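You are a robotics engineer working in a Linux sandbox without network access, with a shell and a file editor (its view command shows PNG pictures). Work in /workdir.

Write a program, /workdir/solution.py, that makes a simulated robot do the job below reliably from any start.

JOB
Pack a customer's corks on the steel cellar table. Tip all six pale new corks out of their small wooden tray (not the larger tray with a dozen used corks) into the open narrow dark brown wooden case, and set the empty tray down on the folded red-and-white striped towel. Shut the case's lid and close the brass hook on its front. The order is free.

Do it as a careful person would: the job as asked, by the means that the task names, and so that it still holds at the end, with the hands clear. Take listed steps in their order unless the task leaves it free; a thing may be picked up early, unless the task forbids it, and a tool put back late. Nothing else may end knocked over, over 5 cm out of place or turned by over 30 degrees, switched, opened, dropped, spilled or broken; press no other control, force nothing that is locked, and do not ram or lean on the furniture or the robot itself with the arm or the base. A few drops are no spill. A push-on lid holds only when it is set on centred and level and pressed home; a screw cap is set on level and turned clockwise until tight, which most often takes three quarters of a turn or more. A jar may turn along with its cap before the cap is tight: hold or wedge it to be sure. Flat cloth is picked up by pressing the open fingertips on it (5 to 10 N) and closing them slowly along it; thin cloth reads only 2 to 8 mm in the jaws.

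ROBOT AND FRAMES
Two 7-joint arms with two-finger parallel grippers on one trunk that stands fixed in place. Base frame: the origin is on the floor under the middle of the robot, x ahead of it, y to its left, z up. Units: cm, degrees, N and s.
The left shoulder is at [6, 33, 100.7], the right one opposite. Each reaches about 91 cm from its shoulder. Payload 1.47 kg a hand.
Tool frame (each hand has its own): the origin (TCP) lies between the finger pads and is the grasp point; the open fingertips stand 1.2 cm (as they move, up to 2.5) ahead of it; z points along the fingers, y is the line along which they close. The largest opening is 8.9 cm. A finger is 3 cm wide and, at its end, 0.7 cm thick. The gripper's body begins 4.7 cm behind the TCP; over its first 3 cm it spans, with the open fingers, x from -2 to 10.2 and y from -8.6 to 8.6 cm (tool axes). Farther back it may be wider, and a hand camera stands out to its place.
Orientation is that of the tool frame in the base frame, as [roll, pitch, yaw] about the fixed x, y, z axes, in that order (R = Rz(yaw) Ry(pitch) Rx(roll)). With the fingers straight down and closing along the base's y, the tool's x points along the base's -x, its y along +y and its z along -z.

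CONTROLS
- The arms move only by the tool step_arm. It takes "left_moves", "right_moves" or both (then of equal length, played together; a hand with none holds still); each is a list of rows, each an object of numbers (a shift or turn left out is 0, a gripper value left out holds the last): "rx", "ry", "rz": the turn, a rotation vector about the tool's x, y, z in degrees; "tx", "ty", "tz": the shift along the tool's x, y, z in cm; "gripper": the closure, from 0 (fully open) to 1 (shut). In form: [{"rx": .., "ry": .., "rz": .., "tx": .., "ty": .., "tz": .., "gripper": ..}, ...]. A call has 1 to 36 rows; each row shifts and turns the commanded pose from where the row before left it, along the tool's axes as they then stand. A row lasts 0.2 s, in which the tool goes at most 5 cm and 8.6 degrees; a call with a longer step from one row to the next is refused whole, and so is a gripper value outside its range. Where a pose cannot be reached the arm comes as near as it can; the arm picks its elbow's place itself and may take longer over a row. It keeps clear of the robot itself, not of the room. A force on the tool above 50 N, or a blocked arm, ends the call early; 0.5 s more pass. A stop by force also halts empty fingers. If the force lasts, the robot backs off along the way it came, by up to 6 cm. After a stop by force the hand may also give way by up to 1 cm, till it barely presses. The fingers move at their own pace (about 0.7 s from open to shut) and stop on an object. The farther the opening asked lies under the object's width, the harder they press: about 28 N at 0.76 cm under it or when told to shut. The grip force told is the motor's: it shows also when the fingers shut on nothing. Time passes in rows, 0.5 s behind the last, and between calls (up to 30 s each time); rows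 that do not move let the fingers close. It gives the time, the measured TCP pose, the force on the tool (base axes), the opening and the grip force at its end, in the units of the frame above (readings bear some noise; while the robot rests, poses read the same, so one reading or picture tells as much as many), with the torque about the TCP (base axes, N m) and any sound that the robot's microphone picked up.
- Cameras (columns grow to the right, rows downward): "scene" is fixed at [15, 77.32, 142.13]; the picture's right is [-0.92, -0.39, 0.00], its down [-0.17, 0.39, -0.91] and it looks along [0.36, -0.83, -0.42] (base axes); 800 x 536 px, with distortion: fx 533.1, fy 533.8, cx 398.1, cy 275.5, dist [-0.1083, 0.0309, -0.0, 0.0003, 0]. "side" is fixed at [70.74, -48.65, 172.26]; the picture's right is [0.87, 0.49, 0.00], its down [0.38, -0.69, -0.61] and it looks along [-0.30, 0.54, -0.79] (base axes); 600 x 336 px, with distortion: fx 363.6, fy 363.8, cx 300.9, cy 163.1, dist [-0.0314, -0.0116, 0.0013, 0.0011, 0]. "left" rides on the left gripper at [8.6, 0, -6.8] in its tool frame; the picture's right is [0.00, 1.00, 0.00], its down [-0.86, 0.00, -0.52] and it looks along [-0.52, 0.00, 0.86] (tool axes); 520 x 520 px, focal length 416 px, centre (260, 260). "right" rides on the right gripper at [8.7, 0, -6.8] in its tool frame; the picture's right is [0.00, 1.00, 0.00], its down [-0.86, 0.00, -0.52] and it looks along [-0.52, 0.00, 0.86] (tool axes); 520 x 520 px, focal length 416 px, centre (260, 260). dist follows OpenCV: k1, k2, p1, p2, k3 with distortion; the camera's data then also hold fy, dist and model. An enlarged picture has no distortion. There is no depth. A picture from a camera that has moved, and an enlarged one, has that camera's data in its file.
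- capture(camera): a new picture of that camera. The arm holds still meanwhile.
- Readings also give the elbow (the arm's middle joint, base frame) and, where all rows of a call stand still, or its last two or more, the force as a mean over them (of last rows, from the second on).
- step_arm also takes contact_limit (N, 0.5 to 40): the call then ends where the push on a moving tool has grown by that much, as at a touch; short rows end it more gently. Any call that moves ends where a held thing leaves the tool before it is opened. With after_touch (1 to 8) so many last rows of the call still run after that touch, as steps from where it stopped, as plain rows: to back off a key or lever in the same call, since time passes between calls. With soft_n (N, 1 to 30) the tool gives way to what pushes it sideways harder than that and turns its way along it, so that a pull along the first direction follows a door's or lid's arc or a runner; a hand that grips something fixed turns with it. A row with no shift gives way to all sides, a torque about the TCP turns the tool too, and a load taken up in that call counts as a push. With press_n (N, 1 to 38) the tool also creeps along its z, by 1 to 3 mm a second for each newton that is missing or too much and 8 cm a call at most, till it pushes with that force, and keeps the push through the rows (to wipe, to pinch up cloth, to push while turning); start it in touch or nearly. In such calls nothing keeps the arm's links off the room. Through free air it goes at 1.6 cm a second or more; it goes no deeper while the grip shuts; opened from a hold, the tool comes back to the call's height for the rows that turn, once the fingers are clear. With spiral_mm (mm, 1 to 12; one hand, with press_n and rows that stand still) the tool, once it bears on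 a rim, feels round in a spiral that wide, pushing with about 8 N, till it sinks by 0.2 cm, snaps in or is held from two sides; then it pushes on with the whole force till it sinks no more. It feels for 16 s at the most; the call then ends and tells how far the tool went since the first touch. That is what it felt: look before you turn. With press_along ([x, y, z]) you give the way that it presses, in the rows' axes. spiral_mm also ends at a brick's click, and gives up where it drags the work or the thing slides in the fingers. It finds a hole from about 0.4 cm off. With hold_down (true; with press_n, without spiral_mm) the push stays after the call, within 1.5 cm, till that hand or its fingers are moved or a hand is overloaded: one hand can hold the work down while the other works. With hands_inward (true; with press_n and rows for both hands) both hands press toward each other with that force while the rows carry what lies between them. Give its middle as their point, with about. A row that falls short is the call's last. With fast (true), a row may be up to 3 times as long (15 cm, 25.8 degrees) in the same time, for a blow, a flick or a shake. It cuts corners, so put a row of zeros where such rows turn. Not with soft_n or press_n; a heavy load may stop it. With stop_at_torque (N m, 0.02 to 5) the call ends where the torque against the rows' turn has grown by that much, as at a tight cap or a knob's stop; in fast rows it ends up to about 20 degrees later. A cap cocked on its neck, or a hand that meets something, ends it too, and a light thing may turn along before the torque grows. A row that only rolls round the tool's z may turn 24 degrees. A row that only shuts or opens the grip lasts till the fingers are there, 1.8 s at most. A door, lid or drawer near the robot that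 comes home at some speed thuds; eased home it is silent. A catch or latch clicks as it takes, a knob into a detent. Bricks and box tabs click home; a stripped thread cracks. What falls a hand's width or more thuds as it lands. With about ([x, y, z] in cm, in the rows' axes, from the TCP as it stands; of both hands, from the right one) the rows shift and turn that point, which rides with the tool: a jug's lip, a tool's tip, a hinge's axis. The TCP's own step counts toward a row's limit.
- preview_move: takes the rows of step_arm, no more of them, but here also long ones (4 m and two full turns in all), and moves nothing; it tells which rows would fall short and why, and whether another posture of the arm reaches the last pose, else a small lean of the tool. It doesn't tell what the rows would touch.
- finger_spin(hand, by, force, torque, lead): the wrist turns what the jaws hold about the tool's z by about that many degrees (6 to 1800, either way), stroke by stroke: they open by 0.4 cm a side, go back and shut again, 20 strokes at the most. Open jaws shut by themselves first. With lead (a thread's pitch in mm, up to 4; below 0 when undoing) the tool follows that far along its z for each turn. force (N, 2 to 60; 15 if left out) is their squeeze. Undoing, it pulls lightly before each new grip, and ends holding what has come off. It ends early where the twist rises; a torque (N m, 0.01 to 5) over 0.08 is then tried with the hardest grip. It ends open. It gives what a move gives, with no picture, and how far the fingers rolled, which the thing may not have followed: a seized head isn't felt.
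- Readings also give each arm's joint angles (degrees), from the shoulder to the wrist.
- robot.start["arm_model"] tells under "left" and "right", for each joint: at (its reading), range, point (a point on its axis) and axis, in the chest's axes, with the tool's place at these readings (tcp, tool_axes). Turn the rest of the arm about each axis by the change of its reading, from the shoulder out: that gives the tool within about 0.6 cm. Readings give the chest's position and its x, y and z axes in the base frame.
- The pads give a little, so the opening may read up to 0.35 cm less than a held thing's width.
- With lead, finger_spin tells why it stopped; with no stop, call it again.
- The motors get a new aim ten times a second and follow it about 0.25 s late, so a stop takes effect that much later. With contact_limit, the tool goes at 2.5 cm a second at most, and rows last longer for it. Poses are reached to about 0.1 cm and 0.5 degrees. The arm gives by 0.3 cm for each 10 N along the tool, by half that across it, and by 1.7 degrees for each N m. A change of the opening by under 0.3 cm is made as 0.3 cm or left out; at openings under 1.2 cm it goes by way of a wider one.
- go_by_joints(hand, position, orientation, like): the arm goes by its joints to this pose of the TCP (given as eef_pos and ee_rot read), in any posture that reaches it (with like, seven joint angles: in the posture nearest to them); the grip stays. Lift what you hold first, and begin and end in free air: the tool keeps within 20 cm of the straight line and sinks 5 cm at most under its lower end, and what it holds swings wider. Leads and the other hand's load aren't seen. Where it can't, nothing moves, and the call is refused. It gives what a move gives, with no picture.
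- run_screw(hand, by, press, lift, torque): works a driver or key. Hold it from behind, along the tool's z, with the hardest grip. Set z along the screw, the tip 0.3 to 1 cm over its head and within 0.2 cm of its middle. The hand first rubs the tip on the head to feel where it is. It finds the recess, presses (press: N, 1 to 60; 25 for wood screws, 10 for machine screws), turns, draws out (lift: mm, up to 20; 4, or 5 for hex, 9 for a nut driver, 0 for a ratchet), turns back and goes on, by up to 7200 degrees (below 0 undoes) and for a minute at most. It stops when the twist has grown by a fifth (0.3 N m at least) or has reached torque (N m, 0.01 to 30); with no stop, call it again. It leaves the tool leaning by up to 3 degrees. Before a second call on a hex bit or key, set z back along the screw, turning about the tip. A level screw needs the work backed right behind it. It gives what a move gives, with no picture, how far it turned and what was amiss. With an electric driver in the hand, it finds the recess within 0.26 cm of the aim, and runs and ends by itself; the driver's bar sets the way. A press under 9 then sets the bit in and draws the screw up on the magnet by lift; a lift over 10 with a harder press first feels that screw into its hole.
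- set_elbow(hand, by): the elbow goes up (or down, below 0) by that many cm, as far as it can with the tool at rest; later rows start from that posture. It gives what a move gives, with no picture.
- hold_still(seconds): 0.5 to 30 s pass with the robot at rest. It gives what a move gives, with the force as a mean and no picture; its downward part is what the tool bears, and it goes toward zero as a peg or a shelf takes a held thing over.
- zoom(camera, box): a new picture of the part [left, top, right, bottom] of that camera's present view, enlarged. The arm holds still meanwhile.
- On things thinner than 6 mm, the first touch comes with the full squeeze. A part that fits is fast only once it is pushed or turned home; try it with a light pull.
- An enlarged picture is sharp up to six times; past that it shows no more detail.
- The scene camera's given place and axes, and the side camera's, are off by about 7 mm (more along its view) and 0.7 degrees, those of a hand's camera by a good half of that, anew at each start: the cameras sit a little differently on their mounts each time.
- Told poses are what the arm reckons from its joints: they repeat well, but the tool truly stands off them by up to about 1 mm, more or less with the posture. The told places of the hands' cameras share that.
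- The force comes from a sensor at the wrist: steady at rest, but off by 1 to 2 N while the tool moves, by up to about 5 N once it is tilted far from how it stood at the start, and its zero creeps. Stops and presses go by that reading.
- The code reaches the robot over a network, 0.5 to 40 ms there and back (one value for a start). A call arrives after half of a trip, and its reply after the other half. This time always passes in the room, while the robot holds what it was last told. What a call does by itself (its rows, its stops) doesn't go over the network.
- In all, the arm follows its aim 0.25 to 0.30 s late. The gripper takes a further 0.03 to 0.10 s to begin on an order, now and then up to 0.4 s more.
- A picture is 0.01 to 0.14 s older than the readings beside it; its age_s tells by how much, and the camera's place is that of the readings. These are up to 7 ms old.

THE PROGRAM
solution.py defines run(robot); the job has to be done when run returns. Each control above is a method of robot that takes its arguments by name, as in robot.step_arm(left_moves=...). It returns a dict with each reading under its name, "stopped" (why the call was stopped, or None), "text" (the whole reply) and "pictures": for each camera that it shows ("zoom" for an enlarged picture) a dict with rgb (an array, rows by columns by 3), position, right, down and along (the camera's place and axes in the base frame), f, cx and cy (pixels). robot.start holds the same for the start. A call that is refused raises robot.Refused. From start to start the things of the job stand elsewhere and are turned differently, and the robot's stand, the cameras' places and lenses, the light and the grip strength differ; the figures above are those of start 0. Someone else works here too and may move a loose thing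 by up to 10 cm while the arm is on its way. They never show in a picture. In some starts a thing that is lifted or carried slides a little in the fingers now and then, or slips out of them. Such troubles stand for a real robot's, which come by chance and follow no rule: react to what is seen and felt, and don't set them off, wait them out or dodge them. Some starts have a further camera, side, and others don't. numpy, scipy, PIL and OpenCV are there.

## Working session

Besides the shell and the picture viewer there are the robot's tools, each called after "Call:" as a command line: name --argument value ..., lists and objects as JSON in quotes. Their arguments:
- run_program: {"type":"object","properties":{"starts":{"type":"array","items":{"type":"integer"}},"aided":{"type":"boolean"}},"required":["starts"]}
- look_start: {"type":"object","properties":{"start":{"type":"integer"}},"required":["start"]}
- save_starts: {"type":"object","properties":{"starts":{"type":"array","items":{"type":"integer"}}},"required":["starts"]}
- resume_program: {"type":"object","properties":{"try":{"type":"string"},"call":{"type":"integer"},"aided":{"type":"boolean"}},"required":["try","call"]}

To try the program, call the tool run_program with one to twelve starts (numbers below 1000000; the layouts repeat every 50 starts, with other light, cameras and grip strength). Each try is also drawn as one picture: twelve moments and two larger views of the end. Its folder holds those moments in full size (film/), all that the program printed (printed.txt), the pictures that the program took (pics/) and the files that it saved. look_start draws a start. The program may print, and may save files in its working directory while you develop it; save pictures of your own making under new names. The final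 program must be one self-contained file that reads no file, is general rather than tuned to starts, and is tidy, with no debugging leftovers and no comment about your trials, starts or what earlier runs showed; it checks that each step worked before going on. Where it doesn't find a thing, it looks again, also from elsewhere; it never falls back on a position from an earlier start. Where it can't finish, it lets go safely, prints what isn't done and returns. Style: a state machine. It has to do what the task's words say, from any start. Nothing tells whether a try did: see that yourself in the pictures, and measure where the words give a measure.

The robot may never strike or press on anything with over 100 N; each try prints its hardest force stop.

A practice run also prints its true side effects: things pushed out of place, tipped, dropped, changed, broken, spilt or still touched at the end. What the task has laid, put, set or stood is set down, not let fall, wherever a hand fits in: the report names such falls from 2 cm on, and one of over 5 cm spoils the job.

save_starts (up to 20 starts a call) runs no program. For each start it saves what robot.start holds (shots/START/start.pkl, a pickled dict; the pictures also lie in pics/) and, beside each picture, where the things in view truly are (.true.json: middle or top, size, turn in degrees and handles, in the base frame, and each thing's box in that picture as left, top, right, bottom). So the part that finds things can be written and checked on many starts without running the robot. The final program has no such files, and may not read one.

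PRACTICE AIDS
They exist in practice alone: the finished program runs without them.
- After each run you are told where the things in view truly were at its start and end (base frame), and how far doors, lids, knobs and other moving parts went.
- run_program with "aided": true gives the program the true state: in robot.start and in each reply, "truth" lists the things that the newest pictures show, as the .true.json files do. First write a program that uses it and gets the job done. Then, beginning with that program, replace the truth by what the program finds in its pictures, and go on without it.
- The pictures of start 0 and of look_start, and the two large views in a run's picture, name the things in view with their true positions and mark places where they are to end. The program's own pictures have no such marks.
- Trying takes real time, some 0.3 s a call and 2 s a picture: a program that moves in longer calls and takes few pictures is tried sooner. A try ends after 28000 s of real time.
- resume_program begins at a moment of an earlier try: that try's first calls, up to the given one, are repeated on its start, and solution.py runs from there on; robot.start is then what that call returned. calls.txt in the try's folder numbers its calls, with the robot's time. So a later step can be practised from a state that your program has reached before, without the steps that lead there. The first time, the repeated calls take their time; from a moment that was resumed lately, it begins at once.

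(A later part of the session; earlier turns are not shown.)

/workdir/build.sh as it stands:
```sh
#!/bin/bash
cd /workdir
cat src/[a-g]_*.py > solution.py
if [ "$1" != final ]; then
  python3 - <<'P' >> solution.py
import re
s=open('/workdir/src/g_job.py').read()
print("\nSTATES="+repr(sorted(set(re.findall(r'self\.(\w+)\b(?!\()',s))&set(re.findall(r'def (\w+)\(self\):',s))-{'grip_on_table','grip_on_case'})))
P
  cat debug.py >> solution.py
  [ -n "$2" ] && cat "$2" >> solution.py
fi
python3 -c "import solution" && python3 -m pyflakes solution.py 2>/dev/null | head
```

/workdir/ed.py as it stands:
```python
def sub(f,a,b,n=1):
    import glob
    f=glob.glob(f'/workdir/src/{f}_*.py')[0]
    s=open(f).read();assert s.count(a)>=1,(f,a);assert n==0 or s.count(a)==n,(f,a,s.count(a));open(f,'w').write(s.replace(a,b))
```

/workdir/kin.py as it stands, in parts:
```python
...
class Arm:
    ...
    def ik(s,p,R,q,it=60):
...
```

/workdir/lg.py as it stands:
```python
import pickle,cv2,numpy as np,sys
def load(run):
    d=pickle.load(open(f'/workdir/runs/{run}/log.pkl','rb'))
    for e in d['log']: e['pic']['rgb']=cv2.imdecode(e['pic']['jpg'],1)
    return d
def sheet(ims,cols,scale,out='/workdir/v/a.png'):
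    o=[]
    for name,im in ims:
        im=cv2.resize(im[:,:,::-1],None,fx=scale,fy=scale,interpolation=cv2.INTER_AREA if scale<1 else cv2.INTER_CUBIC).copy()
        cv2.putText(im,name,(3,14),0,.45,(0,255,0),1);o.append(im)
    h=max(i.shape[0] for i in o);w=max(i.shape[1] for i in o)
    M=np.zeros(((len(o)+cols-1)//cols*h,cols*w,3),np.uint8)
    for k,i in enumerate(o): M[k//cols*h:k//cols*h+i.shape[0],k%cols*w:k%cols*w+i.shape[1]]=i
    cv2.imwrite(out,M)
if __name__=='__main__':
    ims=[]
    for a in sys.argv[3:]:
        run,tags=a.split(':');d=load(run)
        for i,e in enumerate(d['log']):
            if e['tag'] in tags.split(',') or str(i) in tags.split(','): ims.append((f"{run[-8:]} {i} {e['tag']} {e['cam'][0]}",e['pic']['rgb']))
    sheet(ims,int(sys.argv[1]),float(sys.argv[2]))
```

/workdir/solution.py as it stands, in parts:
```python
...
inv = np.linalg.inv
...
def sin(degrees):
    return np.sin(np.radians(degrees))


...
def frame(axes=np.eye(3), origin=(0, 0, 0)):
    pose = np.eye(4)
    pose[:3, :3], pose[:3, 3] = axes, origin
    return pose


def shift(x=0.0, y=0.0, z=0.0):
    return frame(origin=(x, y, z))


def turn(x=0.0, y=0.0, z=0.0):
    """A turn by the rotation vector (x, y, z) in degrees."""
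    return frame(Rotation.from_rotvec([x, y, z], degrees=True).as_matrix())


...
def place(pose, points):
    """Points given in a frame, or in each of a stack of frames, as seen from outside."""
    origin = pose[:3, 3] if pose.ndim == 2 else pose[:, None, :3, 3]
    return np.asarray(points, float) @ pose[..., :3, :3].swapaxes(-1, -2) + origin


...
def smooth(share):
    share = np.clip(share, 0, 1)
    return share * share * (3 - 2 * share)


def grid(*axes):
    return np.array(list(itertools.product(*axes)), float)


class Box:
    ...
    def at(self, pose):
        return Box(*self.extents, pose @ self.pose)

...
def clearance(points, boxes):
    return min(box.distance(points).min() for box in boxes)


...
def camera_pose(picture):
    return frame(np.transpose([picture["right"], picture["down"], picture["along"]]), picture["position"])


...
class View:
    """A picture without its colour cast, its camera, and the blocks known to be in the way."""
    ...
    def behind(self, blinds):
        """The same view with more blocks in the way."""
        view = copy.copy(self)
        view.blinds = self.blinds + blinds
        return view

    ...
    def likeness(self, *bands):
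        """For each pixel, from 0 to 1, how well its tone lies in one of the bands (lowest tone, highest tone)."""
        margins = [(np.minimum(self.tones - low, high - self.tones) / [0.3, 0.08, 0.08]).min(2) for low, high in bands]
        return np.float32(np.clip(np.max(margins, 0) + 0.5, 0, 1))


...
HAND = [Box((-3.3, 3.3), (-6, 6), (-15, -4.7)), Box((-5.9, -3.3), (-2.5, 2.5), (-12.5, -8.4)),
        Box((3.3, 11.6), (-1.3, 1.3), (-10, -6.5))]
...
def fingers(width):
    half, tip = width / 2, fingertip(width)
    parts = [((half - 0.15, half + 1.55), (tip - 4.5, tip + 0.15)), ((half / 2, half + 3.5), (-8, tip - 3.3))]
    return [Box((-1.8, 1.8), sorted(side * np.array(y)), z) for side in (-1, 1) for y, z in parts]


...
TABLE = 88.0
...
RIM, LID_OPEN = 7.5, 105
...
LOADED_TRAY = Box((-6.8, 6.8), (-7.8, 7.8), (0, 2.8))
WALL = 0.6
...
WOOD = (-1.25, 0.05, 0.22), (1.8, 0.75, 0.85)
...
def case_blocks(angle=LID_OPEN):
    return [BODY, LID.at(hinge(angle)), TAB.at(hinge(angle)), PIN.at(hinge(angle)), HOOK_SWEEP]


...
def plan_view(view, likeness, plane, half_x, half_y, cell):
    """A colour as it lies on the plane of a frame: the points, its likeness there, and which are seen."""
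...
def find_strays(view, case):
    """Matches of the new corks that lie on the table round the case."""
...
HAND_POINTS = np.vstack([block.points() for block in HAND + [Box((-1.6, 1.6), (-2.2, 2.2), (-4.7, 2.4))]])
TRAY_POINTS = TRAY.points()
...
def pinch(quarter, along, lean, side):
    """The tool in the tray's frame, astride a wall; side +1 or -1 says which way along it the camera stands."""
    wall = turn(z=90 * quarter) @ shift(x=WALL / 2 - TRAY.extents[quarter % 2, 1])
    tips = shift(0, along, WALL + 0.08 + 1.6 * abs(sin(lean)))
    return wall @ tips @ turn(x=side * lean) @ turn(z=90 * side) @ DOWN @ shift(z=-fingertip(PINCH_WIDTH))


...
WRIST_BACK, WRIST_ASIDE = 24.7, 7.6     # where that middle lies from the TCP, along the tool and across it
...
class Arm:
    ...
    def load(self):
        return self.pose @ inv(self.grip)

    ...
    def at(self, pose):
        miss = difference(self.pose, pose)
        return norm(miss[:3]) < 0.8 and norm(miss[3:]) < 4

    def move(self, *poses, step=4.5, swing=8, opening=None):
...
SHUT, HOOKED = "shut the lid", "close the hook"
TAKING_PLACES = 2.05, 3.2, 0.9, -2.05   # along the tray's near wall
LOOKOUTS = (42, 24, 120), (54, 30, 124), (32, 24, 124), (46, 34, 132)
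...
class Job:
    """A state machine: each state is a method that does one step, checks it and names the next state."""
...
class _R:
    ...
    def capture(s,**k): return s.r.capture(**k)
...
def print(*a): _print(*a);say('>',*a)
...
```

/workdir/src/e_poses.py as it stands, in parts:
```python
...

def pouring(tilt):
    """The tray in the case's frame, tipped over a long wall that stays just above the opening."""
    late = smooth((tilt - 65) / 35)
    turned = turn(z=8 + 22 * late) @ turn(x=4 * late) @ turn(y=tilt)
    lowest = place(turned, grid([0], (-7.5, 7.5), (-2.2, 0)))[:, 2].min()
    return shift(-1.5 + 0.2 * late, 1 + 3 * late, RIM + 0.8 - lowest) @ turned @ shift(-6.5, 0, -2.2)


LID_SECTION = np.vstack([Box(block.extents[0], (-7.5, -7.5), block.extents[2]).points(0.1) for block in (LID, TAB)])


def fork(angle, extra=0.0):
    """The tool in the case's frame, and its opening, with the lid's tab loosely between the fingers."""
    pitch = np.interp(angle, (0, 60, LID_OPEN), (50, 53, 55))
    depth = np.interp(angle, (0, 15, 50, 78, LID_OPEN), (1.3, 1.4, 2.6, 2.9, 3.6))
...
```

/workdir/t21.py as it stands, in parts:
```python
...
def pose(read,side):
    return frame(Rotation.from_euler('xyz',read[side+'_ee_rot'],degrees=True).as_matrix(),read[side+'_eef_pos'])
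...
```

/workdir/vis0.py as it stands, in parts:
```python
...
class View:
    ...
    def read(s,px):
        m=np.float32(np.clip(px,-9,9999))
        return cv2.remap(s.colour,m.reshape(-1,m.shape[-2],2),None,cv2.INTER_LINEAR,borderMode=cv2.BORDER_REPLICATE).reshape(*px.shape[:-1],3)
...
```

View /workdir/v/a.png

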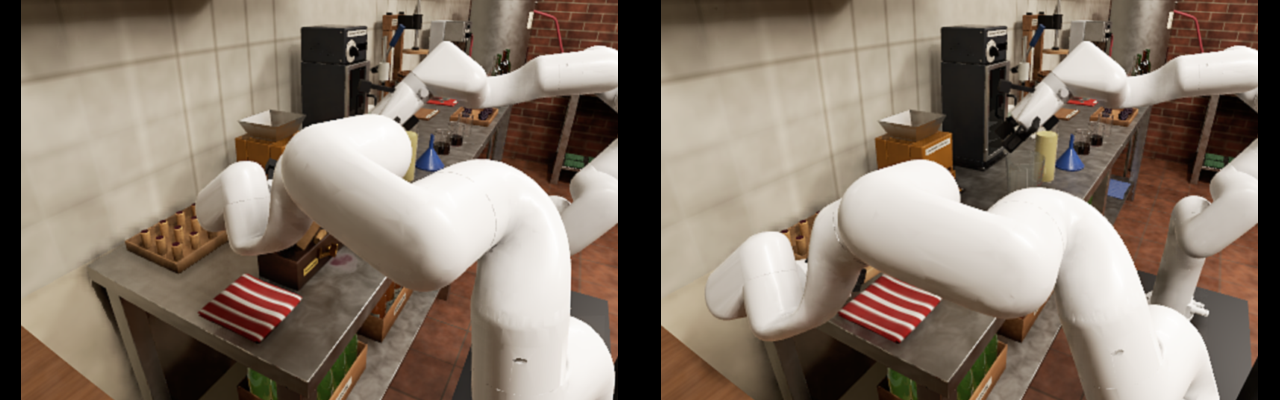

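```bash
cd /workdir && cat > t29.py <<'E'
from solution import *
import solution as S, pickle
from kin import L as KL
def new(tilt,y0=2,Y0=-0.5,X0=-3.3,a=45):
    late=smooth((tilt-65)/35);yaw=y0+(30-y0)*smooth((tilt-a)/(100-a))
    turned=turn(z=yaw)@turn(x=4*late)@turn(y=tilt)
    lowest=place(turned,grid([0],(-7.5,7.5),(-2.2,0)))[:,2].min()
    return shift(X0+4*sin(yaw),Y0+(4-Y0)*smooth((tilt-60)/35),RIM+.8-lowest)@turned@shift(-6.5,0,-2.2)
sh=np.array([6,33,100.7])
def reach(p):
    x,y,z=place(inv(p),sh);return np.hypot(np.hypot(x,y)-WRIST_ASIDE,z+WRIST_BACK)
tilts=np.arange(15,116,5)
for name,f in(('old',pouring),('new',new)):
    for lean,along in((62,2.05),(62,3.2),(62,.9),(62,-2.05),(35,2.05),(10,2.05)):
        g=pinch(0,along,lean,-1)
        c=[clearance(place(f(t)@g,HAND_POINTS),case_blocks()) for t in tilts]
        print(name,lean,along,'hand',np.round(min(c),1),tilts[np.argmin(c)],'tray',round(min(clearance(place(f(t),TRAY_POINTS),case_blocks()[1:4]) for t in tilts),1),'reach',[round(max(reach(shift(x,y,TABLE)@f(t)@g) for t in tilts),1) for x,y in((71,-12),(71,3),(66,-2))])
q0=np.array(pickle.load(open('runs/024_start71/log.pkl','rb'))['log'][13]['read']['left_joint angles'])
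g=pinch(0,2.05,62,-1)
for name,f in(('old',pouring),('new',new)):
  for x,y in((45,-12),(45,3),(58,-7),(71,-12),(71,3)):
    q=q0;Q=[];E=[]
    for t in tilts:
        P=shift(x,y,TABLE)@f(t)@g;q,e=KL.ik(P[:3,3],P[:3,:3],q);Q.append(q);E.append(e)
    Q=np.array(Q);print(name,x,y,'err',round(max(E),2),'margin',np.minimum(Q-KL.lo,KL.hi-Q).min(0).round())
E
python3 t29.py; python3 - <<'E'
import glob,pickle,json,numpy as np
o=[]
for s in range(30):
    for f in glob.glob(f'/workdir/shots/{s}/pics/*.true.json'):
        j=json.load(open(f));j=j if isinstance(j,list) else j.get('things',j)
        c=[t for t in j if t['name']=='presentation case']
        if c: o.append((s,*c[0]['centre'][:2],c[0]['yaw']));break
print(sorted(o,key=lambda r:-r[1])[:6],sorted(o,key=lambda r:r[2])[:4],[r for r in o if abs(r[3]+90)>1])
E
```

```text
old 62 2.05 hand 2.2 90 tray 1.2 reach [np.float64(62.5), np.float64(60.8), np.float64(56.1)]
old 62 3.2 hand 2.7 90 tray 1.2 reach [np.float64(62.1), np.float64(60.6), np.float64(55.8)]
old 62 0.9 hand 1.5 95 tray 1.2 reach [np.float64(63.0), np.float64(61.0), np.float64(56.4)]
old 62 -2.05 hand 0.0 105 tray 1.2 reach [np.float64(64.2), np.float64(61.5), np.float64(57.2)]
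old 35 2.05 hand 0.0 105 tray 1.2 reach [np.float64(75.1), np.float64(72.9), np.float64(68.4)]
old 10 2.05 hand 0.0 80 tray 1.2 reach [np.float64(85.4), np.float64(82.2), np.float64(78.2)]
new 62 2.05 hand 2.5 90 tray 1.2 reach [np.float64(60.2), np.float64(58.2), np.float64(53.4)]
new 62 3.2 hand 3.2 90 tray 1.2 reach [np.float64(59.8), np.float64(57.8), np.float64(53.2)]
new 62 0.9 hand 1.6 95 tray 1.2 reach [np.float64(60.7), np.float64(58.7), np.float64(53.7)]
new 62 -2.05 hand 0.0 105 tray 1.2 reach [np.float64(62.0), np.float64(60.1), np.float64(55.3)]
new 35 2.05 hand 0.0 105 tray 1.2 reach [np.float64(72.6), np.float64(69.9), np.float64(65.7)]
new 10 2.05 hand 0.0 80 tray 1.2 reach [np.float64(83.1), np.float64(79.7), np.float64(75.7)]
old 45 -12 err 0.0 margin [132.  96. 160.  36.  64.  96.  78.]
old 45 3 err 0.0 margin [147.  75. 143.  21.  82.  80.  83.]
old 58 -7 err 0.0 margin [142.  96. 162.  50.  69.  85.  76.]
old 71 -12 err 0.0 margin [143.  66. 167.  53.  72.  85.  82.]
old 71 3 err 0.0 margin [152.  71. 158.  62.  72.  70.  75.]
new 45 -12 err 0.0 margin [133.  97. 160.  37.  64.  96.  78.]
new 45 3 err 0.0 margin [147.  77. 145.  23.  82.  80.  81.]
new 58 -7 err 0.0 margin [142.  96. 162.  52.  69.  88.  75.]
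new 71 -12 err 0.0 margin [144.  69. 167.  65.  71.  88.  81.]
new 71 3 err 0.0 margin [153.  71. 158.  74.  72.  73.  73.]
[(7, 71.3, 3.0, -90.0), (13, 70.3, -2.0, -90.0), (26, 66.6, -2.0, -90.0), (29, 65.8, 3.0, -90.0), (16, 64.0, -0.2, -90.0), (9, 63.9, -7.0, -90.0)] [(28, 50.8, -12.2, -80.0), (3, 59.0, -8.5, -90.0), (4, 63.4, -7.0, -90.0), (8, 45.4, -7.0, -90.0)] [(28, 50.8, -12.2, -80.0)]
```

```bash
cd /workdir && python3 - <<'E'
from ed import sub
s=open('src/e_poses.py').read()
a=s.index('def pouring(tilt):');b=s.index('LID_SECTION =')
new='''def pouring(tilt):
    """The tray in the case's frame, tipped over a long wall that stays just above the opening.

    At first that wall is near the front and central, as tumbling corks fly a little; then the tray swings to the
    left, so that the hand passes the lid.
    """
    yaw = 2 + 28 * smooth((tilt - 45) / 55)
    turned = turn(z=yaw) @ turn(x=4 * smooth((tilt - 65) / 35)) @ turn(y=tilt)
    lowest = place(turned, grid([0], (-7.5, 7.5), (-2.2, 0)))[:, 2].min()
    lip = shift(-3.3 + 4 * sin(yaw), -0.5 + 4.5 * smooth((tilt - 60) / 35), RIM + 0.8 - lowest)
    return lip @ turned @ shift(-6.5, 0, -2.2)


'''
open('src/e_poses.py','w').write(s[:a]+new+s[b:])
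sub('g','TAKING_PLACES = 2.05, 3.2, 0.9, -2.05   #','TAKING_PLACES = 2.05, 3.2, 0.9          #')
E
./build.sh; sed -n 1,25p t21.py; cat > t30.py <<'E'
from solution import *
import solution as S
from lg import load
def view_of(e):
    r=e['read'];P=lambda h:frame(Rotation.from_euler('xyz',r[h+'_ee_rot'],degrees=True).as_matrix(),r[h+'_eef_pos'])
    h=e['cam'];o='left' if h=='right' else 'right'
    bl=[b.at(P(h)) for b in fingers(r[h+'_width'])]+[b.at(P(o)) for b in HAND+fingers(r[o+'_width'])]
    return View(e['pic'],camera_pose(e['pic'])@e['mount'],e['white'],bl)
if __name__=='__main__':
    L=load('024_start71')['log']
    for i in(15,18,20):
        e=L[i];v=view_of(e).behind([LOADED_TRAY.at(L[17]['tray'])])
        print(i,[(place(inv(e['case']),m.pose[:3,3]).round(1),round(m.quality,2),round(m.seen,2)) for m in find_strays(v,e['case']) if m.pose is not None])
        v2=v.behind([b.at(e['case']) for b in case_blocks()])
        pts,c,seen=plan_view(v2,v2.likeness(WOOD),e['case']@shift(3,14,1.2),6,6,.3);print((c>.5).sum()*.09,seen.mean())
E
python3 t30.py
```

```text
import sys,glob,os,pickle,numpy as np
os.environ['OMP_NUM_THREADS']='1';os.environ['OPENBLAS_NUM_THREADS']='1'
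from solution import *
from lg import load
from multiprocessing import Pool
cv2.setNumThreads(1)
def pose(read,side):
    return frame(Rotation.from_euler('xyz',read[side+'_ee_rot'],degrees=True).as_matrix(),read[side+'_eef_pos'])
def view_of(e):
    r=e['read'];cam=e['cam'];oth='left' if cam=='right' else 'right'
    bl=[b.at(pose(r,cam)) for b in fingers(r[cam+'_width'])]+[b.at(pose(r,oth)) for b in HAND+fingers(r[oth+'_width'])]
    return View(e['pic'],camera_pose(e['pic'])@e['mount'],e['white'],bl)
def past(v,e):
    held=[pose(e['read'],s)@inv(g) for s,g in zip(('left','right'),e['grips']) if g is not None]
    return v.behind([LOADED_TRAY.at(p) for p in held or [e['tray']] if p is not None])
def job(run):
    rng=np.random.default_rng(len(run));out=[]
    L=load(run)['log']
    for i,e in enumerate(L[:45]):
        t=[t for t in e['truth'] if t['name']=='presentation case']
        if not t or not(e['tag'] in('pick','carry') and e['cam']=='left' or e['tag'] in('pour','count') and e['cam']=='right'): continue
        T=shift(*t[0]['centre'][:2],TABLE)@turn(z=t[0]['yaw']+90);v=past(view_of(e),e)
        d=lambda m:(round(m.quality,2),round(m.seen,2),round(apart(m.pose,T),1) if m.pose is not None else 99)
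        f=find_case(v,LID_OPEN);k=fit_case(v,T@shift(*rng.normal(0,.2,2)),LID_OPEN);ks=[]
        for n in range(4):
15 []
2.4299999999999997 0.18381916
18 [(array([ 4.2, 13.1,  1.2]), np.float64(0.09), 0.21)]
8.01 0.14217727
20 [(array([ 3.8, 12.9,  1.2]), np.float64(0.07), 0.18)]
5.31 0.20166567
```

Call:
run_program --starts '[71,107,113,128,108,103,121,117]' --aided true

```text
start 71: the program ran to its end; ended at 252 s after 138 calls; force stops 0; side effects: none; picture: runs/025_start71/film.png
truly, at the start (base frame, cm): cork tray middle [55.2, -29.8, 89.1], turned 11.0 degrees; presentation case middle [57.9, -7.0, 91.7], turned -90.0 degrees; new cork middle [51.3, -33.4, 90.8], turned -39.0 degrees; new cork middle [55.7, -32.5, 90.8], turned 13.0 degrees; new cork middle [60.2, -31.7, 90.8], turned 67.0 degrees; new cork middle [50.3, -27.9, 90.8], turned -4.0 degrees; new cork middle [54.7, -27.0, 90.8], turned 92.0 degrees; new cork middle [59.1, -26.2, 90.8], turned -135.0 degrees; folded tea towel middle [57.9, 15.0, 88.8], turned 90.0 degrees; sommelier case lid middle [65.9, -7.0, 100.9], turned to 105.0 degrees (shut 0.0, open 105.0); sommelier case hook middle [51.4, -5.4, 92.6], turned to 70.0 degrees (shut 0.0, open 70.0)
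truly, at the end (base frame, cm): cork tray middle [57.4, 15.7, 90.8], turned 90.0 degrees; presentation case middle [58.0, -7.6, 91.7], turned -88.0 degrees; new cork middle [59.6, -10.0, 89.8], turned -97.0 degrees; new cork middle [60.3, -3.2, 89.8], turned 142.0 degrees; new cork middle [55.8, -0.9, 89.8], turned 45.0 degrees; new cork middle [58.5, -0.6, 90.8], turned 88.0 degrees; new cork middle [59.3, -13.7, 89.8], turned 41.0 degrees; new cork middle [54.1, 2.2, 90.9], turned 35.0 degrees; folded tea towel middle [57.9, 15.0, 88.8], turned 90.0 degrees; sommelier case lid middle [57.9, -7.7, 96.3], turned to -0.0 degrees (shut 0.0, open 105.0); sommelier case hook middle [51.5, -7.3, 94.1], turned to 0.0 degrees (shut 0.0, open 70.0)
truly, parts that move: sommelier case lid turns from 0 (shut) to 105 (open) degrees: 105 at the start, -0 to 105 on the way, -0 at the end; sommelier case hook turns from 0 (shut) to 70 (open) degrees: 70 at the start, -0 to 70 on the way, 0 at the end; cork mill front roller turns from 0 (shut) to 360 (open) degrees: 0 at the start, 0 to 0 on the way, 0 at the end; cork mill drawer slides from 0 (shut) to 120 (open) mm: 0 at the start, 0 to 0 on the way, 0 at the end; cork mill rear roller turns from 0 (shut) to 360 (open) degrees: 0 at the start, 0 to 0 on the way, 0 at the end; cork mill crank turns from 0 (shut) to 360 (open) degrees: 0 at the start, 0 to 0 on the way, 0 at the end
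carry: the right hand lost its hold
carry: the right hand lost its hold
Done: tip the corks into the case
Done: set the tray down on the towel
Done: shut the lid
Done: close the hook

start 107: the program ran to its end; ended at 144 s after 74 calls; force stops 0; side effects: none; picture: runs/025_start107/film.png
truly, at the start (base frame, cm): cork tray middle [63.6, -19.8, 89.1], turned 174.0 degrees; presentation case middle [71.3, 3.0, 91.7], turned -90.0 degrees; new cork middle [68.4, -17.5, 90.8], turned 124.0 degrees; new cork middle [63.9, -17.0, 90.8], turned 176.0 degrees; new cork middle [59.4, -16.5, 90.8], turned -131.0 degrees; new cork middle [67.8, -23.1, 90.8], turned 159.0 degrees; new cork middle [63.3, -22.6, 90.8], turned -105.0 degrees; new cork middle [58.8, -22.1, 90.8], turned 28.0 degrees; folded tea towel middle [71.3, 25.0, 88.8], turned 90.0 degrees; sommelier case lid middle [79.3, 3.0, 100.9], turned to 105.0 degrees (shut 0.0, open 105.0); sommelier case hook middle [64.8, 4.7, 92.6], turned to 70.0 degrees (shut 0.0, open 70.0)
truly, at the end (base frame, cm): cork tray middle [71.1, 24.9, 90.8], turned -90.0 degrees; presentation case middle [71.4, 2.9, 91.7], turned -89.0 degrees; new cork middle [70.3, 0.7, 89.8], turned 167.0 degrees; new cork middle [71.4, 10.4, 89.8], turned -85.0 degrees; new cork middle [71.9, -7.3, 89.8], turned -100.0 degrees; new cork middle [71.2, 5.1, 89.8], turned 95.0 degrees; new cork middle [70.8, 7.7, 90.9], turned -126.0 degrees; new cork middle [73.6, -1.3, 89.8], turned 82.0 degrees; folded tea towel middle [71.3, 25.0, 88.8], turned 90.0 degrees; sommelier case lid middle [71.3, 2.8, 96.3], turned to -0.0 degrees (shut 0.0, open 105.0); sommelier case hook middle [64.8, 3.3, 94.1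], turned to 0.0 degrees (shut 0.0, open 70.0); used cork middle [97.8, 21.0, 90.8], turned -22.0 degrees
truly, parts that move: sommelier case lid turns from 0 (shut) to 105 (open) degrees: 105 at the start, -0 to 105 on the way, -0 at the end; sommelier case hook turns from 0 (shut) to 70 (open) degrees: 70 at the start, -0 to 70 on the way, 0 at the end; cork mill drawer slides from 0 (shut) to 120 (open) mm: 0 at the start, 0 to 0 on the way, 0 at the end; cork mill front roller turns from 0 (shut) to 360 (open) degrees: 0 at the start, 0 to 0 on the way, 0 at the end; cork mill rear roller turns from 0 (shut) to 360 (open) degrees: 0 at the start, 0 to 0 on the way, 0 at the end; cork mill crank turns from 0 (shut) to 360 (open) degrees: 0 at the start, 0 to 0 on the way, 0 at the end
Done: tip the corks into the case
Done: set the tray down on the towel
Done: shut the lid
Done: close the hook

start 113: the program ran to its end; ended at 142 s after 75 calls; force stops 0; side effects: none; picture: runs/025_start113/film.png
truly, at the start (base frame, cm): cork tray middle [61.4, -23.1, 89.1], turned -4.0 degrees; presentation case middle [70.3, -2.0, 91.7], turned -90.0 degrees; new cork middle [56.7, -25.6, 90.8], turned -54.0 degrees; new cork middle [61.2, -25.9, 90.8], turned -1.0 degrees; new cork middle [65.7, -26.2, 90.8], turned 52.0 degrees; new cork middle [57.1, -20.0, 90.8], turned -19.0 degrees; new cork middle [61.6, -20.3, 90.8], turned 78.0 degrees; new cork middle [66.1, -20.6, 90.8], turned -149.0 degrees; folded tea towel middle [70.3, 20.0, 88.8], turned 90.0 degrees; sommelier case lid middle [78.3, -2.0, 100.9], turned to 105.0 degrees (shut 0.0, open 105.0); sommelier case hook middle [63.8, -0.3, 92.6], turned to 70.0 degrees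 (shut 0.0, open 70.0)
truly, at the end (base frame, cm): cork tray middle [69.9, 20.5, 90.8], turned 90.0 degrees; presentation case middle [70.4, -2.6, 91.7], turned -88.0 degrees; new cork middle [72.5, -9.9, 89.8], turned -93.0 degrees; new cork middle [72.7, -3.9, 89.8], turned 52.0 degrees; new cork middle [69.5, 7.1, 89.8], turned 115.0 degrees; new cork middle [72.7, -0.9, 89.8], turned 52.0 degrees; new cork middle [72.6, 2.3, 89.8], turned -130.0 degrees; new cork middle [73.2, 8.1, 90.9], turned -18.0 degrees; folded tea towel middle [70.3, 20.0, 88.8], turned 90.0 degrees; sommelier case lid middle [70.4, -2.7, 96.3], turned to -0.0 degrees (shut 0.0, open 105.0); sommelier case hook middle [63.9, -2.3, 94.1], turned to 0.0 degrees (shut 0.0, open 70.0); used cork middle [96.8, 16.0, 90.8], turned -22.0 degrees
truly, parts that move: sommelier case lid turns from 0 (shut) to 105 (open) degrees: 105 at the start, -0 to 105 on the way, -0 at the end; sommelier case hook turns from 0 (shut) to 70 (open) degrees: 70 at the start, -0 to 70 on the way, 0 at the end; cork mill drawer slides from 0 (shut) to 120 (open) mm: 0 at the start, 0 to 0 on the way, 0 at the end; cork mill front roller turns from 0 (shut) to 360 (open) degrees: 0 at the start, 0 to 0 on the way, 0 at the end; cork mill rear roller turns from 0 (shut) to 360 (open) degrees: 0 at the start, 0 to 0 on the way, 0 at the end; cork mill crank turns from 0 (shut) to 360 (open) degrees: 0 at the start, 0 to 0 on the way, 0 at the end
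Done: tip the corks into the case
Done: set the tray down on the towel
Done: shut the lid
Done: close the hook

start 128: the program ran to its end; ended at 159 s after 81 calls; force stops 0; side effects: none; picture: runs/025_start128/film.png
truly, at the start (base frame, cm): cork tray middle [59.0, -33.8, 89.1], turned -180.0 degrees; presentation case middle [50.8, -12.2, 91.7], turned -80.0 degrees; new cork middle [63.5, -31.0, 90.8], turned 130.0 degrees; new cork middle [59.0, -31.0, 90.8], turned -177.0 degrees; new cork middle [54.5, -31.0, 90.8], turned -124.0 degrees; new cork middle [63.5, -36.6, 90.8], turned 165.0 degrees; new cork middle [59.0, -36.6, 90.8], turned -99.0 degrees; new cork middle [54.5, -36.6, 90.8], turned 35.0 degrees; folded tea towel middle [63.0, 14.3, 88.8], turned 94.0 degrees; sommelier case lid middle [58.7, -10.9, 100.9], turned to 105.0 degrees (shut 0.0, open 105.0); sommelier case hook middle [44.1, -11.7, 92.6], turned to 70.0 degrees (shut 0.0, open 70.0)
truly, at the end (base frame, cm): cork tray middle [62.2, 14.7, 90.8], turned -80.0 degrees; presentation case middle [50.9, -12.5, 91.7], turned -80.0 degrees; new cork middle [49.5, -3.2, 89.8], turned -35.0 degrees; new cork middle [51.2, -5.8, 90.8], turned -127.0 degrees; new cork middle [54.5, -19.8, 89.8], turned -66.0 degrees; new cork middle [47.6, -2.4, 91.1], turned 31.0 degrees; new cork middle [47.5, -6.5, 89.8], turned -116.0 degrees; new cork middle [52.5, -17.1, 89.8], turned 104.0 degrees; folded tea towel middle [63.0, 14.3, 88.8], turned 94.0 degrees; sommelier case lid middle [50.8, -12.5, 96.3], turned to -0.0 degrees (shut 0.0, open 105.0); sommelier case hook middle [44.4, -13.2, 94.1], turned to 0.0 degrees (shut 0.0, open 70.0)
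truly, parts that move: sommelier case lid turns from 0 (shut) to 105 (open) degrees: 105 at the start, -0 to 105 on the way, -0 at the end; sommelier case hook turns from 0 (shut) to 70 (open) degrees: 70 at the start, -0 to 70 on the way, 0 at the end; cork mill drawer slides from 0 (shut) to 120 (open) mm: 0 at the start, 0 to 0 on the way, 0 at the end; cork mill front roller turns from 0 (shut) to 360 (open) degrees: 0 at the start, 0 to 0 on the way, 0 at the end; cork mill crank turns from 0 (shut) to 360 (open) degrees: 0 at the start, 0 to 0 on the way, 0 at the end; cork mill rear roller turns from 0 (shut) to 360 (open) degrees: 0 at the start, 0 to 0 on the way, 0 at the end
Done: tip the corks into the case
Done: set the tray down on the towel
Done: shut the lid
Done: close the hook

start 108: the program ran to its end; ended at 155 s after 81 calls; force stops 0; side effects: none; picture: runs/025_start108/film.png
truly, at the start (base frame, cm): cork tray middle [59.8, -35.7, 89.1], turned -2.0 degrees; presentation case middle [45.4, -7.0, 91.7], turned -90.0 degrees; new cork middle [55.2, -38.3, 90.8], turned -52.0 degrees; new cork middle [59.7, -38.5, 90.8], turned 1.0 degrees; new cork middle [64.2, -38.6, 90.8], turned 54.0 degrees; new cork middle [55.4, -32.7, 90.8], turned -17.0 degrees; new cork middle [59.9, -32.9, 90.8], turned 80.0 degrees; new cork middle [64.4, -33.0, 90.8], turned -147.0 degrees; folded tea towel middle [45.4, 15.0, 88.8], turned 90.0 degrees; sommelier case lid middle [53.4, -7.1, 100.9], turned to 105.0 degrees (shut 0.0, open 105.0); sommelier case hook middle [38.9, -5.4, 92.6], turned to 70.0 degrees (shut 0.0, open 70.0); measuring jug middle [41.9, -47.9, 95.2], turned -90.0 degrees
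truly, at the end (base frame, cm): cork tray middle [44.6, 15.7, 90.8], turned 90.0 degrees; presentation case middle [45.5, -7.5, 91.7], turned -88.0 degrees; new cork middle [46.7, -13.8, 89.8], turned 79.0 degrees; new cork middle [46.9, -10.8, 89.8], turned -88.0 degrees; new cork middle [46.0, 2.5, 89.8], turned 108.0 degrees; new cork middle [45.8, -4.4, 89.8], turned 44.0 degrees; new cork middle [48.0, -0.9, 89.9], turned 33.0 degrees; new cork middle [45.3, 6.6, 91.7], turned 35.0 degrees; folded tea towel middle [45.4, 15.0, 88.8], turned 90.0 degrees; sommelier case lid middle [45.4, -7.6, 96.3], turned to -0.0 degrees (shut 0.0, open 105.0); sommelier case hook middle [39.0, -7.2, 94.1], turned to 0.0 degrees (shut 0.0, open 70.0); used cork middle [71.9, 11.0, 90.8], turned -22.0 degrees
truly, parts that move: sommelier case lid turns from 0 (shut) to 105 (open) degrees: 105 at the start, -0 to 105 on the way, -0 at the end; sommelier case hook turns from 0 (shut) to 70 (open) degrees: 70 at the start, -0 to 70 on the way, 0 at the end; cork mill front roller turns from 0 (shut) to 360 (open) degrees: 0 at the start, 0 to 0 on the way, 0 at the end; cork mill drawer slides from 0 (shut) to 120 (open) mm: 0 at the start, 0 to 0 on the way, 0 at the end; cork mill crank turns from 0 (shut) to 360 (open) degrees: 0 at the start, 0 to 0 on the way, 0 at the end; cork mill rear roller turns from 0 (shut) to 360 (open) degrees: 0 at the start, 0 to 0 on the way, 0 at the end
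Done: tip the corks into the case
Done: set the tray down on the towel
Done: shut the lid
Done: close the hook

start 103: the program ran to its end; ended at 152 s after 77 calls; force stops 0; side effects: none; picture: runs/025_start103/film.png
truly, at the start (base frame, cm): cork tray middle [64.8, -32.0, 89.1], turned 8.0 degrees; presentation case middle [59.0, -8.5, 91.7], turned -90.0 degrees; new cork middle [60.7, -35.3, 90.8], turned -42.0 degrees; new cork middle [65.2, -34.8, 90.8], turned 10.0 degrees; new cork middle [69.6, -34.2, 90.8], turned 63.0 degrees; new cork middle [60.0, -29.8, 90.8], turned -7.0 degrees; new cork middle [64.4, -29.2, 90.8], turned 89.0 degrees; new cork middle [68.9, -28.6, 90.8], turned -138.0 degrees; folded tea towel middle [55.2, 16.5, 88.8], turned -108.0 degrees; sommelier case lid middle [67.0, -8.5, 100.9], turned to 105.0 degrees (shut 0.0, open 105.0); sommelier case hook middle [52.5, -6.9, 92.6], turned to 70.0 degrees (shut 0.0, open 70.0)
truly, at the end (base frame, cm): cork tray middle [55.4, 16.2, 90.8], turned 90.0 degrees; presentation case middle [59.0, -8.8, 91.7], turned -89.0 degrees; new cork middle [62.6, -7.1, 89.8], turned -179.0 degrees; new cork middle [59.0, -8.8, 90.9], turned 97.0 degrees; new cork middle [59.2, 1.1, 89.9], turned 111.0 degrees; new cork middle [61.2, -12.6, 90.9], turned 39.0 degrees; new cork middle [55.7, -2.9, 89.8], turned 173.0 degrees; new cork middle [61.0, -1.8, 89.8], turned -33.0 degrees; folded tea towel middle [55.2, 16.5, 88.8], turned -108.0 degrees; sommelier case lid middle [59.0, -8.8, 96.3], turned to -0.0 degrees (shut 0.0, open 105.0); sommelier case hook middle [52.5, -8.4, 94.1], turned to 0.0 degrees (shut 0.0, open 70.0)
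truly, parts that move: sommelier case lid turns from 0 (shut) to 105 (open) degrees: 105 at the start, -0 to 105 on the way, -0 at the end; sommelier case hook turns from 0 (shut) to 70 (open) degrees: 70 at the start, -0 to 70 on the way, 0 at the end; haze meter power switch turns from 0 (shut) to 70 (open) degrees: 0 at the start, 0 to 0 on the way, 0 at the end; haze meter door turns from 0 (shut) to 110 (open) degrees: 0 at the start, 0 to 0 on the way, 0 at the end; cork mill rear roller turns from 0 (shut) to 360 (open) degrees: 0 at the start, 0 to 0 on the way, 0 at the end; cork mill drawer slides from 0 (shut) to 120 (open) mm: 0 at the start, 0 to 0 on the way, 0 at the end; cork mill crank turns from 0 (shut) to 360 (open) degrees: 0 at the start, 0 to 0 on the way, 0 at the end
Done: tip the corks into the case
Done: set the tray down on the towel
Done: shut the lid
Done: close the hook

start 121: the program ran to its end; ended at 140 s after 74 calls; force stops 0; side effects: none; picture: runs/025_start121/film.png
truly, at the start (base frame, cm): cork tray middle [55.2, -29.8, 89.1], turned 11.0 degrees; presentation case middle [57.9, -7.0, 91.7], turned -90.0 degrees; new cork middle [51.3, -33.4, 90.8], turned -39.0 degrees; new cork middle [55.7, -32.5, 90.8], turned 13.0 degrees; new cork middle [60.2, -31.7, 90.8], turned 67.0 degrees; new cork middle [50.3, -27.9, 90.8], turned -4.0 degrees; new cork middle [54.7, -27.0, 90.8], turned 92.0 degrees; new cork middle [59.1, -26.2, 90.8], turned -135.0 degrees; folded tea towel middle [57.9, 15.0, 88.8], turned 90.0 degrees; sommelier case lid middle [65.9, -7.0, 100.9], turned to 105.0 degrees (shut 0.0, open 105.0); sommelier case hook middle [51.4, -5.4, 92.6], turned to 70.0 degrees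 (shut 0.0, open 70.0); measuring jug middle [54.4, -47.9, 95.2], turned -90.0 degrees; cellar sample bottle middle [54.4, -65.0, 103.0], turned 90.0 degrees
truly, at the end (base frame, cm): cork tray middle [57.8, 15.4, 90.8], turned 90.0 degrees; presentation case middle [57.9, -7.3, 91.7], turned -89.0 degrees; new cork middle [61.5, -5.8, 92.0], turned 180.0 degrees; new cork middle [59.8, -12.9, 89.8], turned -91.0 degrees; new cork middle [58.9, -5.8, 89.9], turned 101.0 degrees; new cork middle [55.1, -4.6, 89.8], turned 172.0 degrees; new cork middle [60.4, -3.1, 89.8], turned 95.0 degrees; new cork middle [60.2, 1.3, 89.8], turned -42.0 degrees; folded tea towel middle [57.9, 15.0, 88.8], turned 90.0 degrees; sommelier case lid middle [57.8, -7.3, 96.3], turned to -0.0 degrees (shut 0.0, open 105.0); sommelier case hook middle [51.4, -6.9, 94.1], turned to 0.0 degrees (shut 0.0, open 70.0); used cork middle [84.4, 11.0, 90.8], turned -22.0 degrees
truly, parts that move: sommelier case lid turns from 0 (shut) to 105 (open) degrees: 105 at the start, -0 to 105 on the way, -0 at the end; sommelier case hook turns from 0 (shut) to 70 (open) degrees: 70 at the start, -0 to 70 on the way, 0 at the end; cork mill front roller turns from 0 (shut) to 360 (open) degrees: 0 at the start, 0 to 0 on the way, 0 at the end; cork mill drawer slides from 0 (shut) to 120 (open) mm: 0 at the start, 0 to 0 on the way, 0 at the end; cork mill rear roller turns from 0 (shut) to 360 (open) degrees: 0 at the start, 0 to 0 on the way, 0 at the end; cork mill crank turns from 0 (shut) to 360 (open) degrees: 0 at the start, 0 to 0 on the way, 0 at the end
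Done: tip the corks into the case
Done: set the tray down on the towel
Done: shut the lid
Done: close the hook

start 117: the program ran to its end; ended at 151 s after 82 calls; force stops 0; side effects: none; picture: runs/025_start117/film.png
truly, at the start (base frame, cm): cork tray middle [57.7, -22.7, 89.1], turned -72.0 degrees; presentation case middle [45.3, 3.0, 91.7], turned -90.0 degrees; new cork middle [53.7, -19.3, 90.8], turned -122.0 degrees; new cork middle [55.0, -23.5, 90.8], turned -70.0 degrees; new cork middle [56.4, -27.8, 90.8], turned -17.0 degrees; new cork middle [59.0, -17.6, 90.8], turned -87.0 degrees; new cork middle [60.4, -21.9, 90.8], turned 9.0 degrees; new cork middle [61.7, -26.1, 90.8], turned 142.0 degrees; folded tea towel middle [45.3, 25.0, 88.8], turned 90.0 degrees; sommelier case lid middle [53.3, 2.9, 100.9], turned to 105.0 degrees (shut 0.0, open 105.0); sommelier case hook middle [38.8, 4.6, 92.6], turned to 70.0 degrees (shut 0.0, open 70.0); measuring jug middle [41.8, -38.0, 95.2], turned -90.0 degrees
truly, at the end (base frame, cm): cork tray middle [45.2, 25.0, 90.8], turned -91.0 degrees; presentation case middle [45.3, 2.4, 91.7], turned -88.0 degrees; new cork middle [43.8, 11.8, 89.9], turned -50.0 degrees; new cork middle [48.4, 11.8, 89.9], turned -5.0 degrees; new cork middle [43.8, 2.2, 89.8], turned -140.0 degrees; new cork middle [47.5, 4.2, 89.8], turned -58.0 degrees; new cork middle [46.0, 7.7, 89.8], turned -108.0 degrees; new cork middle [48.1, -2.8, 89.8], turned 92.0 degrees; folded tea towel middle [45.3, 25.0, 88.8], turned 90.0 degrees; sommelier case lid middle [45.3, 2.3, 96.3], turned to -0.0 degrees (shut 0.0, open 105.0); sommelier case hook middle [38.8, 2.6, 94.1], turned to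 0.0 degrees (shut 0.0, open 70.0); used cork middle [71.8, 21.0, 90.8], turned -22.0 degrees
truly, parts that move: sommelier case lid turns from 0 (shut) to 105 (open) degrees: 105 at the start, -0 to 105 on the way, -0 at the end; sommelier case hook turns from 0 (shut) to 70 (open) degrees: 70 at the start, -0 to 70 on the way, 0 at the end; cork mill front roller turns from 0 (shut) to 360 (open) degrees: 0 at the start, 0 to 0 on the way, 0 at the end; cork mill drawer slides from 0 (shut) to 120 (open) mm: 0 at the start, 0 to 0 on the way, 0 at the end; cork mill crank turns from 0 (shut) to 360 (open) degrees: 0 at the start, 0 to 0 on the way, 0 at the end; cork mill rear roller turns from 0 (shut) to 360 (open) degrees: 0 at the start, 0 to 0 on the way, 0 at the end
Done: tip the corks into the case
Done: set the tray down on the towel
Done: shut the lid
Done: close the hook
```

```bash
cd /workdir && python3 rep.py 025 | cut -c1-200; python3 t28.py 025; sed -n '/^take/,/^shut/p' runs/025_start108/debug.txt | cut -c1-160; sed -n 36,50p runs/025_start108/calls.txt | tr '\n' ';'; python3 lg.py 4 0.75 025_start108:13,14,15,16
```

```text
025_start103 std ['corks 6'] end 152.2 cpu 28
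   survey #5 l [0.46 0.83] tray[0.3, -0.3, -0.9] [0.55 0.70] [0.73 0.43] case[0.3, -0.1, 0.0] [0.71 1.00] towel[-0.0, -0.1, 18.0]
   pour #14 r [0.52 0.80] [0.49 0.80] case[-0.3, 0.2, -0.1] [0.76 0.61]
   hook #19 r [0.49 1.00]
025_start107 std ['corks 6'] end 144.0 cpu 24
025_start108 calibrate survey pick carry take pour set_down count search shut hook hook end ['corks 5'] end 155.3 cpu 22
   hook #24 r  case MOVED [0.0, -0.5, 0.0] yaw 2 tilt 0 [0.82 0.98]
025_start113 std ['corks 6'] end 142.4 cpu 22
   hook #20 r  case MOVED [0.0, -0.6, 0.0] yaw 1 tilt 0 [0.66 0.97]
025_start117 std+steady ['corks 6'] end 151.1 cpu 23
   set_down #16 l SLID [0.2, 0.2, -0.4] tilt 6 vs 0 [0.91 0.34] [0.64 0.50] towel[-0.1, 0.2, 0.0]
   hook #22 r  case MOVED [0.0, -0.6, 0.0] yaw 2 tilt 0 [0.51 1.00]
025_start121 std ['corks 6'] end 140.5 cpu 24
   count #16 r [0.44 0.95] case[-0.2, 0.8, -0.3] corks 6
   shut #17 r [0.53 0.43] case[-0.1, 0.6, -0.9]
025_start128 calibrate survey pick carry take pour set_down count search shut hook hook end ['corks 5'] end 159.2 cpu 24
025_start71 calibrate survey pick carry recover survey pick carry recover survey pick carry take pour set_down count search gather shut hook hook end ['corks 5'] end 252.4 cpu 54
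   carry !! Setback('the right hand lost its hold')
   carry !! Setback('the right hand lost its hold')
   carry #19 l SLID [0.1, 0.1, -1.5] tilt 5 vs 0 [0.76 0.56] case[-0.1, -0.0, -0.0] [0.61 0.45]
   set_down #24 l SLID [0.2, 0.3, -0.6] tilt 1 vs 0 [0.88 0.34] [0.64 0.47] towel[-0.7, 0.2, 0.0]
   hook #44 r  case MOVED [0.0, -0.6, 0.0] yaw 2 tilt 0 [0.75 0.97]
025_start108 5 {(-0.0, 14.0, 4.0)}
7 pours; Y pct [-10.1  -7.4  -2.1   2.7   6.9  10.   10.6] X [-3.3  0.   1.1  2.2  3.7] z [1.8 2.9 3.1 4. ]
take 49.9
  #10 l [0.61 0.63]
  #11 l [0.70 0.44] tray[-0.0, 0.0, 0.2]
pour 62.2
  #12 l [0.70 0.36]
  #13 r [0.54 0.79] [0.53 0.79] case[0.3, -0.0, -0.1] [0.80 0.65]
    l 77.1 [0.5, -0.4, -2.2] 0.6 thud, thud 
    l 82.1 [0.6, -0.3, -1.5] 0.6 thud 
set_down 86.9
  #14 l [0.90 0.36] [0.62 0.50] towel[-0.6, 0.6, 0.0]
    l 94.5 [0.3, 0.2, 0.0] 0.6  stopped in row 9 (left hand): the force on the tool changed by as much
  #15 l [0.74 0.71] tray[-0.1, -0.2, -0.3]
count 98.1
  #16 r [0.54 0.98] case[0.2, -0.1, 0.0] corks 5
search 102.0
  #17 r
  #18 l
  #19 r
  #20 l
shut 118.5
36 61.1 s step_arm;37 62.2 s step_arm;38 68.1 s step_arm;39 69.0 s step_arm;40 69.0 s capture;41 71.2 s step_arm;42 71.2 s capture;43 77.1 s step_arm;44 82.1 s step_arm;45 84.8 s step_arm;46 86.9 s step_arm;47 88.6 s step_arm;48 89.9 s step_arm;49 89.9 s capture;50 92.2 s step_arm;
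```

View /workdir/v/a.png

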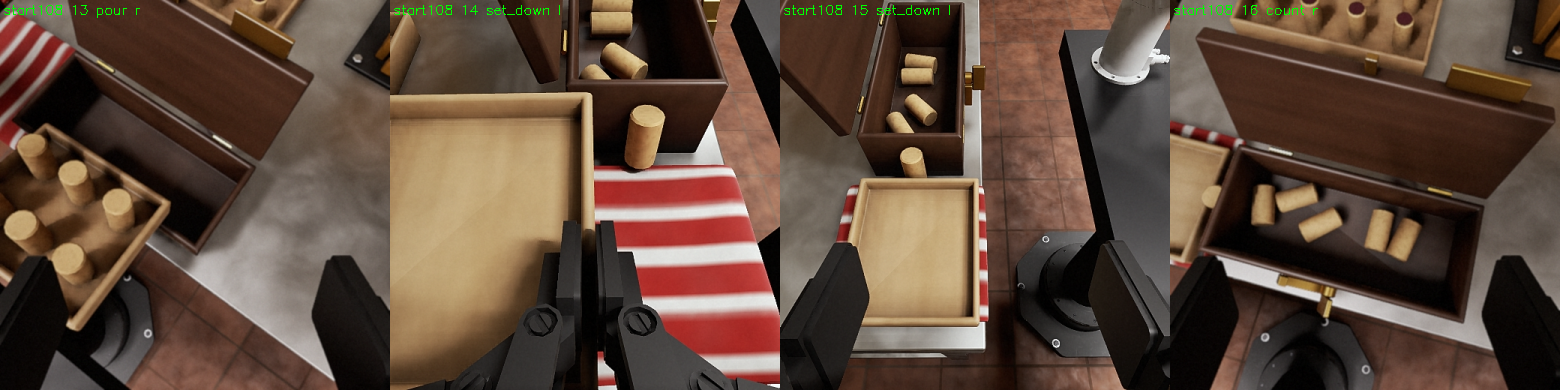

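```bash
cd /workdir && cat > mkres.py <<'E'
import pickle,sys,numpy as np
e=pickle.load(open(f'runs/{sys.argv[1]}/log.pkl','rb'))['log']
e=[x for x in e if x['tag']=='set_down'][0]
open('solution.py','a').write(f'''
def run(robot):
    j=Job(robot);arm=j.left;case=np.array({e['case'].tolist()});arm.grip=np.array({e['grips'][0].tolist()});arm.held=WALL
    def show(tag):
        r=robot.capture(camera='right');o=[]
        for t in r['truth']:
            if t['name']=='new cork':
                p=place(inv(case),t['centre']);q=place(inv(arm.load),t['centre'])
                if p[2]>5: o.append(f"case{{p.round(1).tolist()}} tray{{q.round(1).tolist()}}")
                elif abs(p[1])>12: o.append(f"OUT{{p.round(1).tolist()}}")
        print(tag,*o)
    show('start')
    for ts in {sys.argv[2]}:
        arm.move(*(case@pouring(t)@arm.grip for t in ts));show(ts[-1])
''')
E
./build.sh final; python3 mkres.py 025_start108 "[np.arange(62.5,86,2.5),[87.5,90],[92.5,95],[97.5,100],[102.5,105],[107.5,110],[112.5,115]]"
```

```text
(no output)
```

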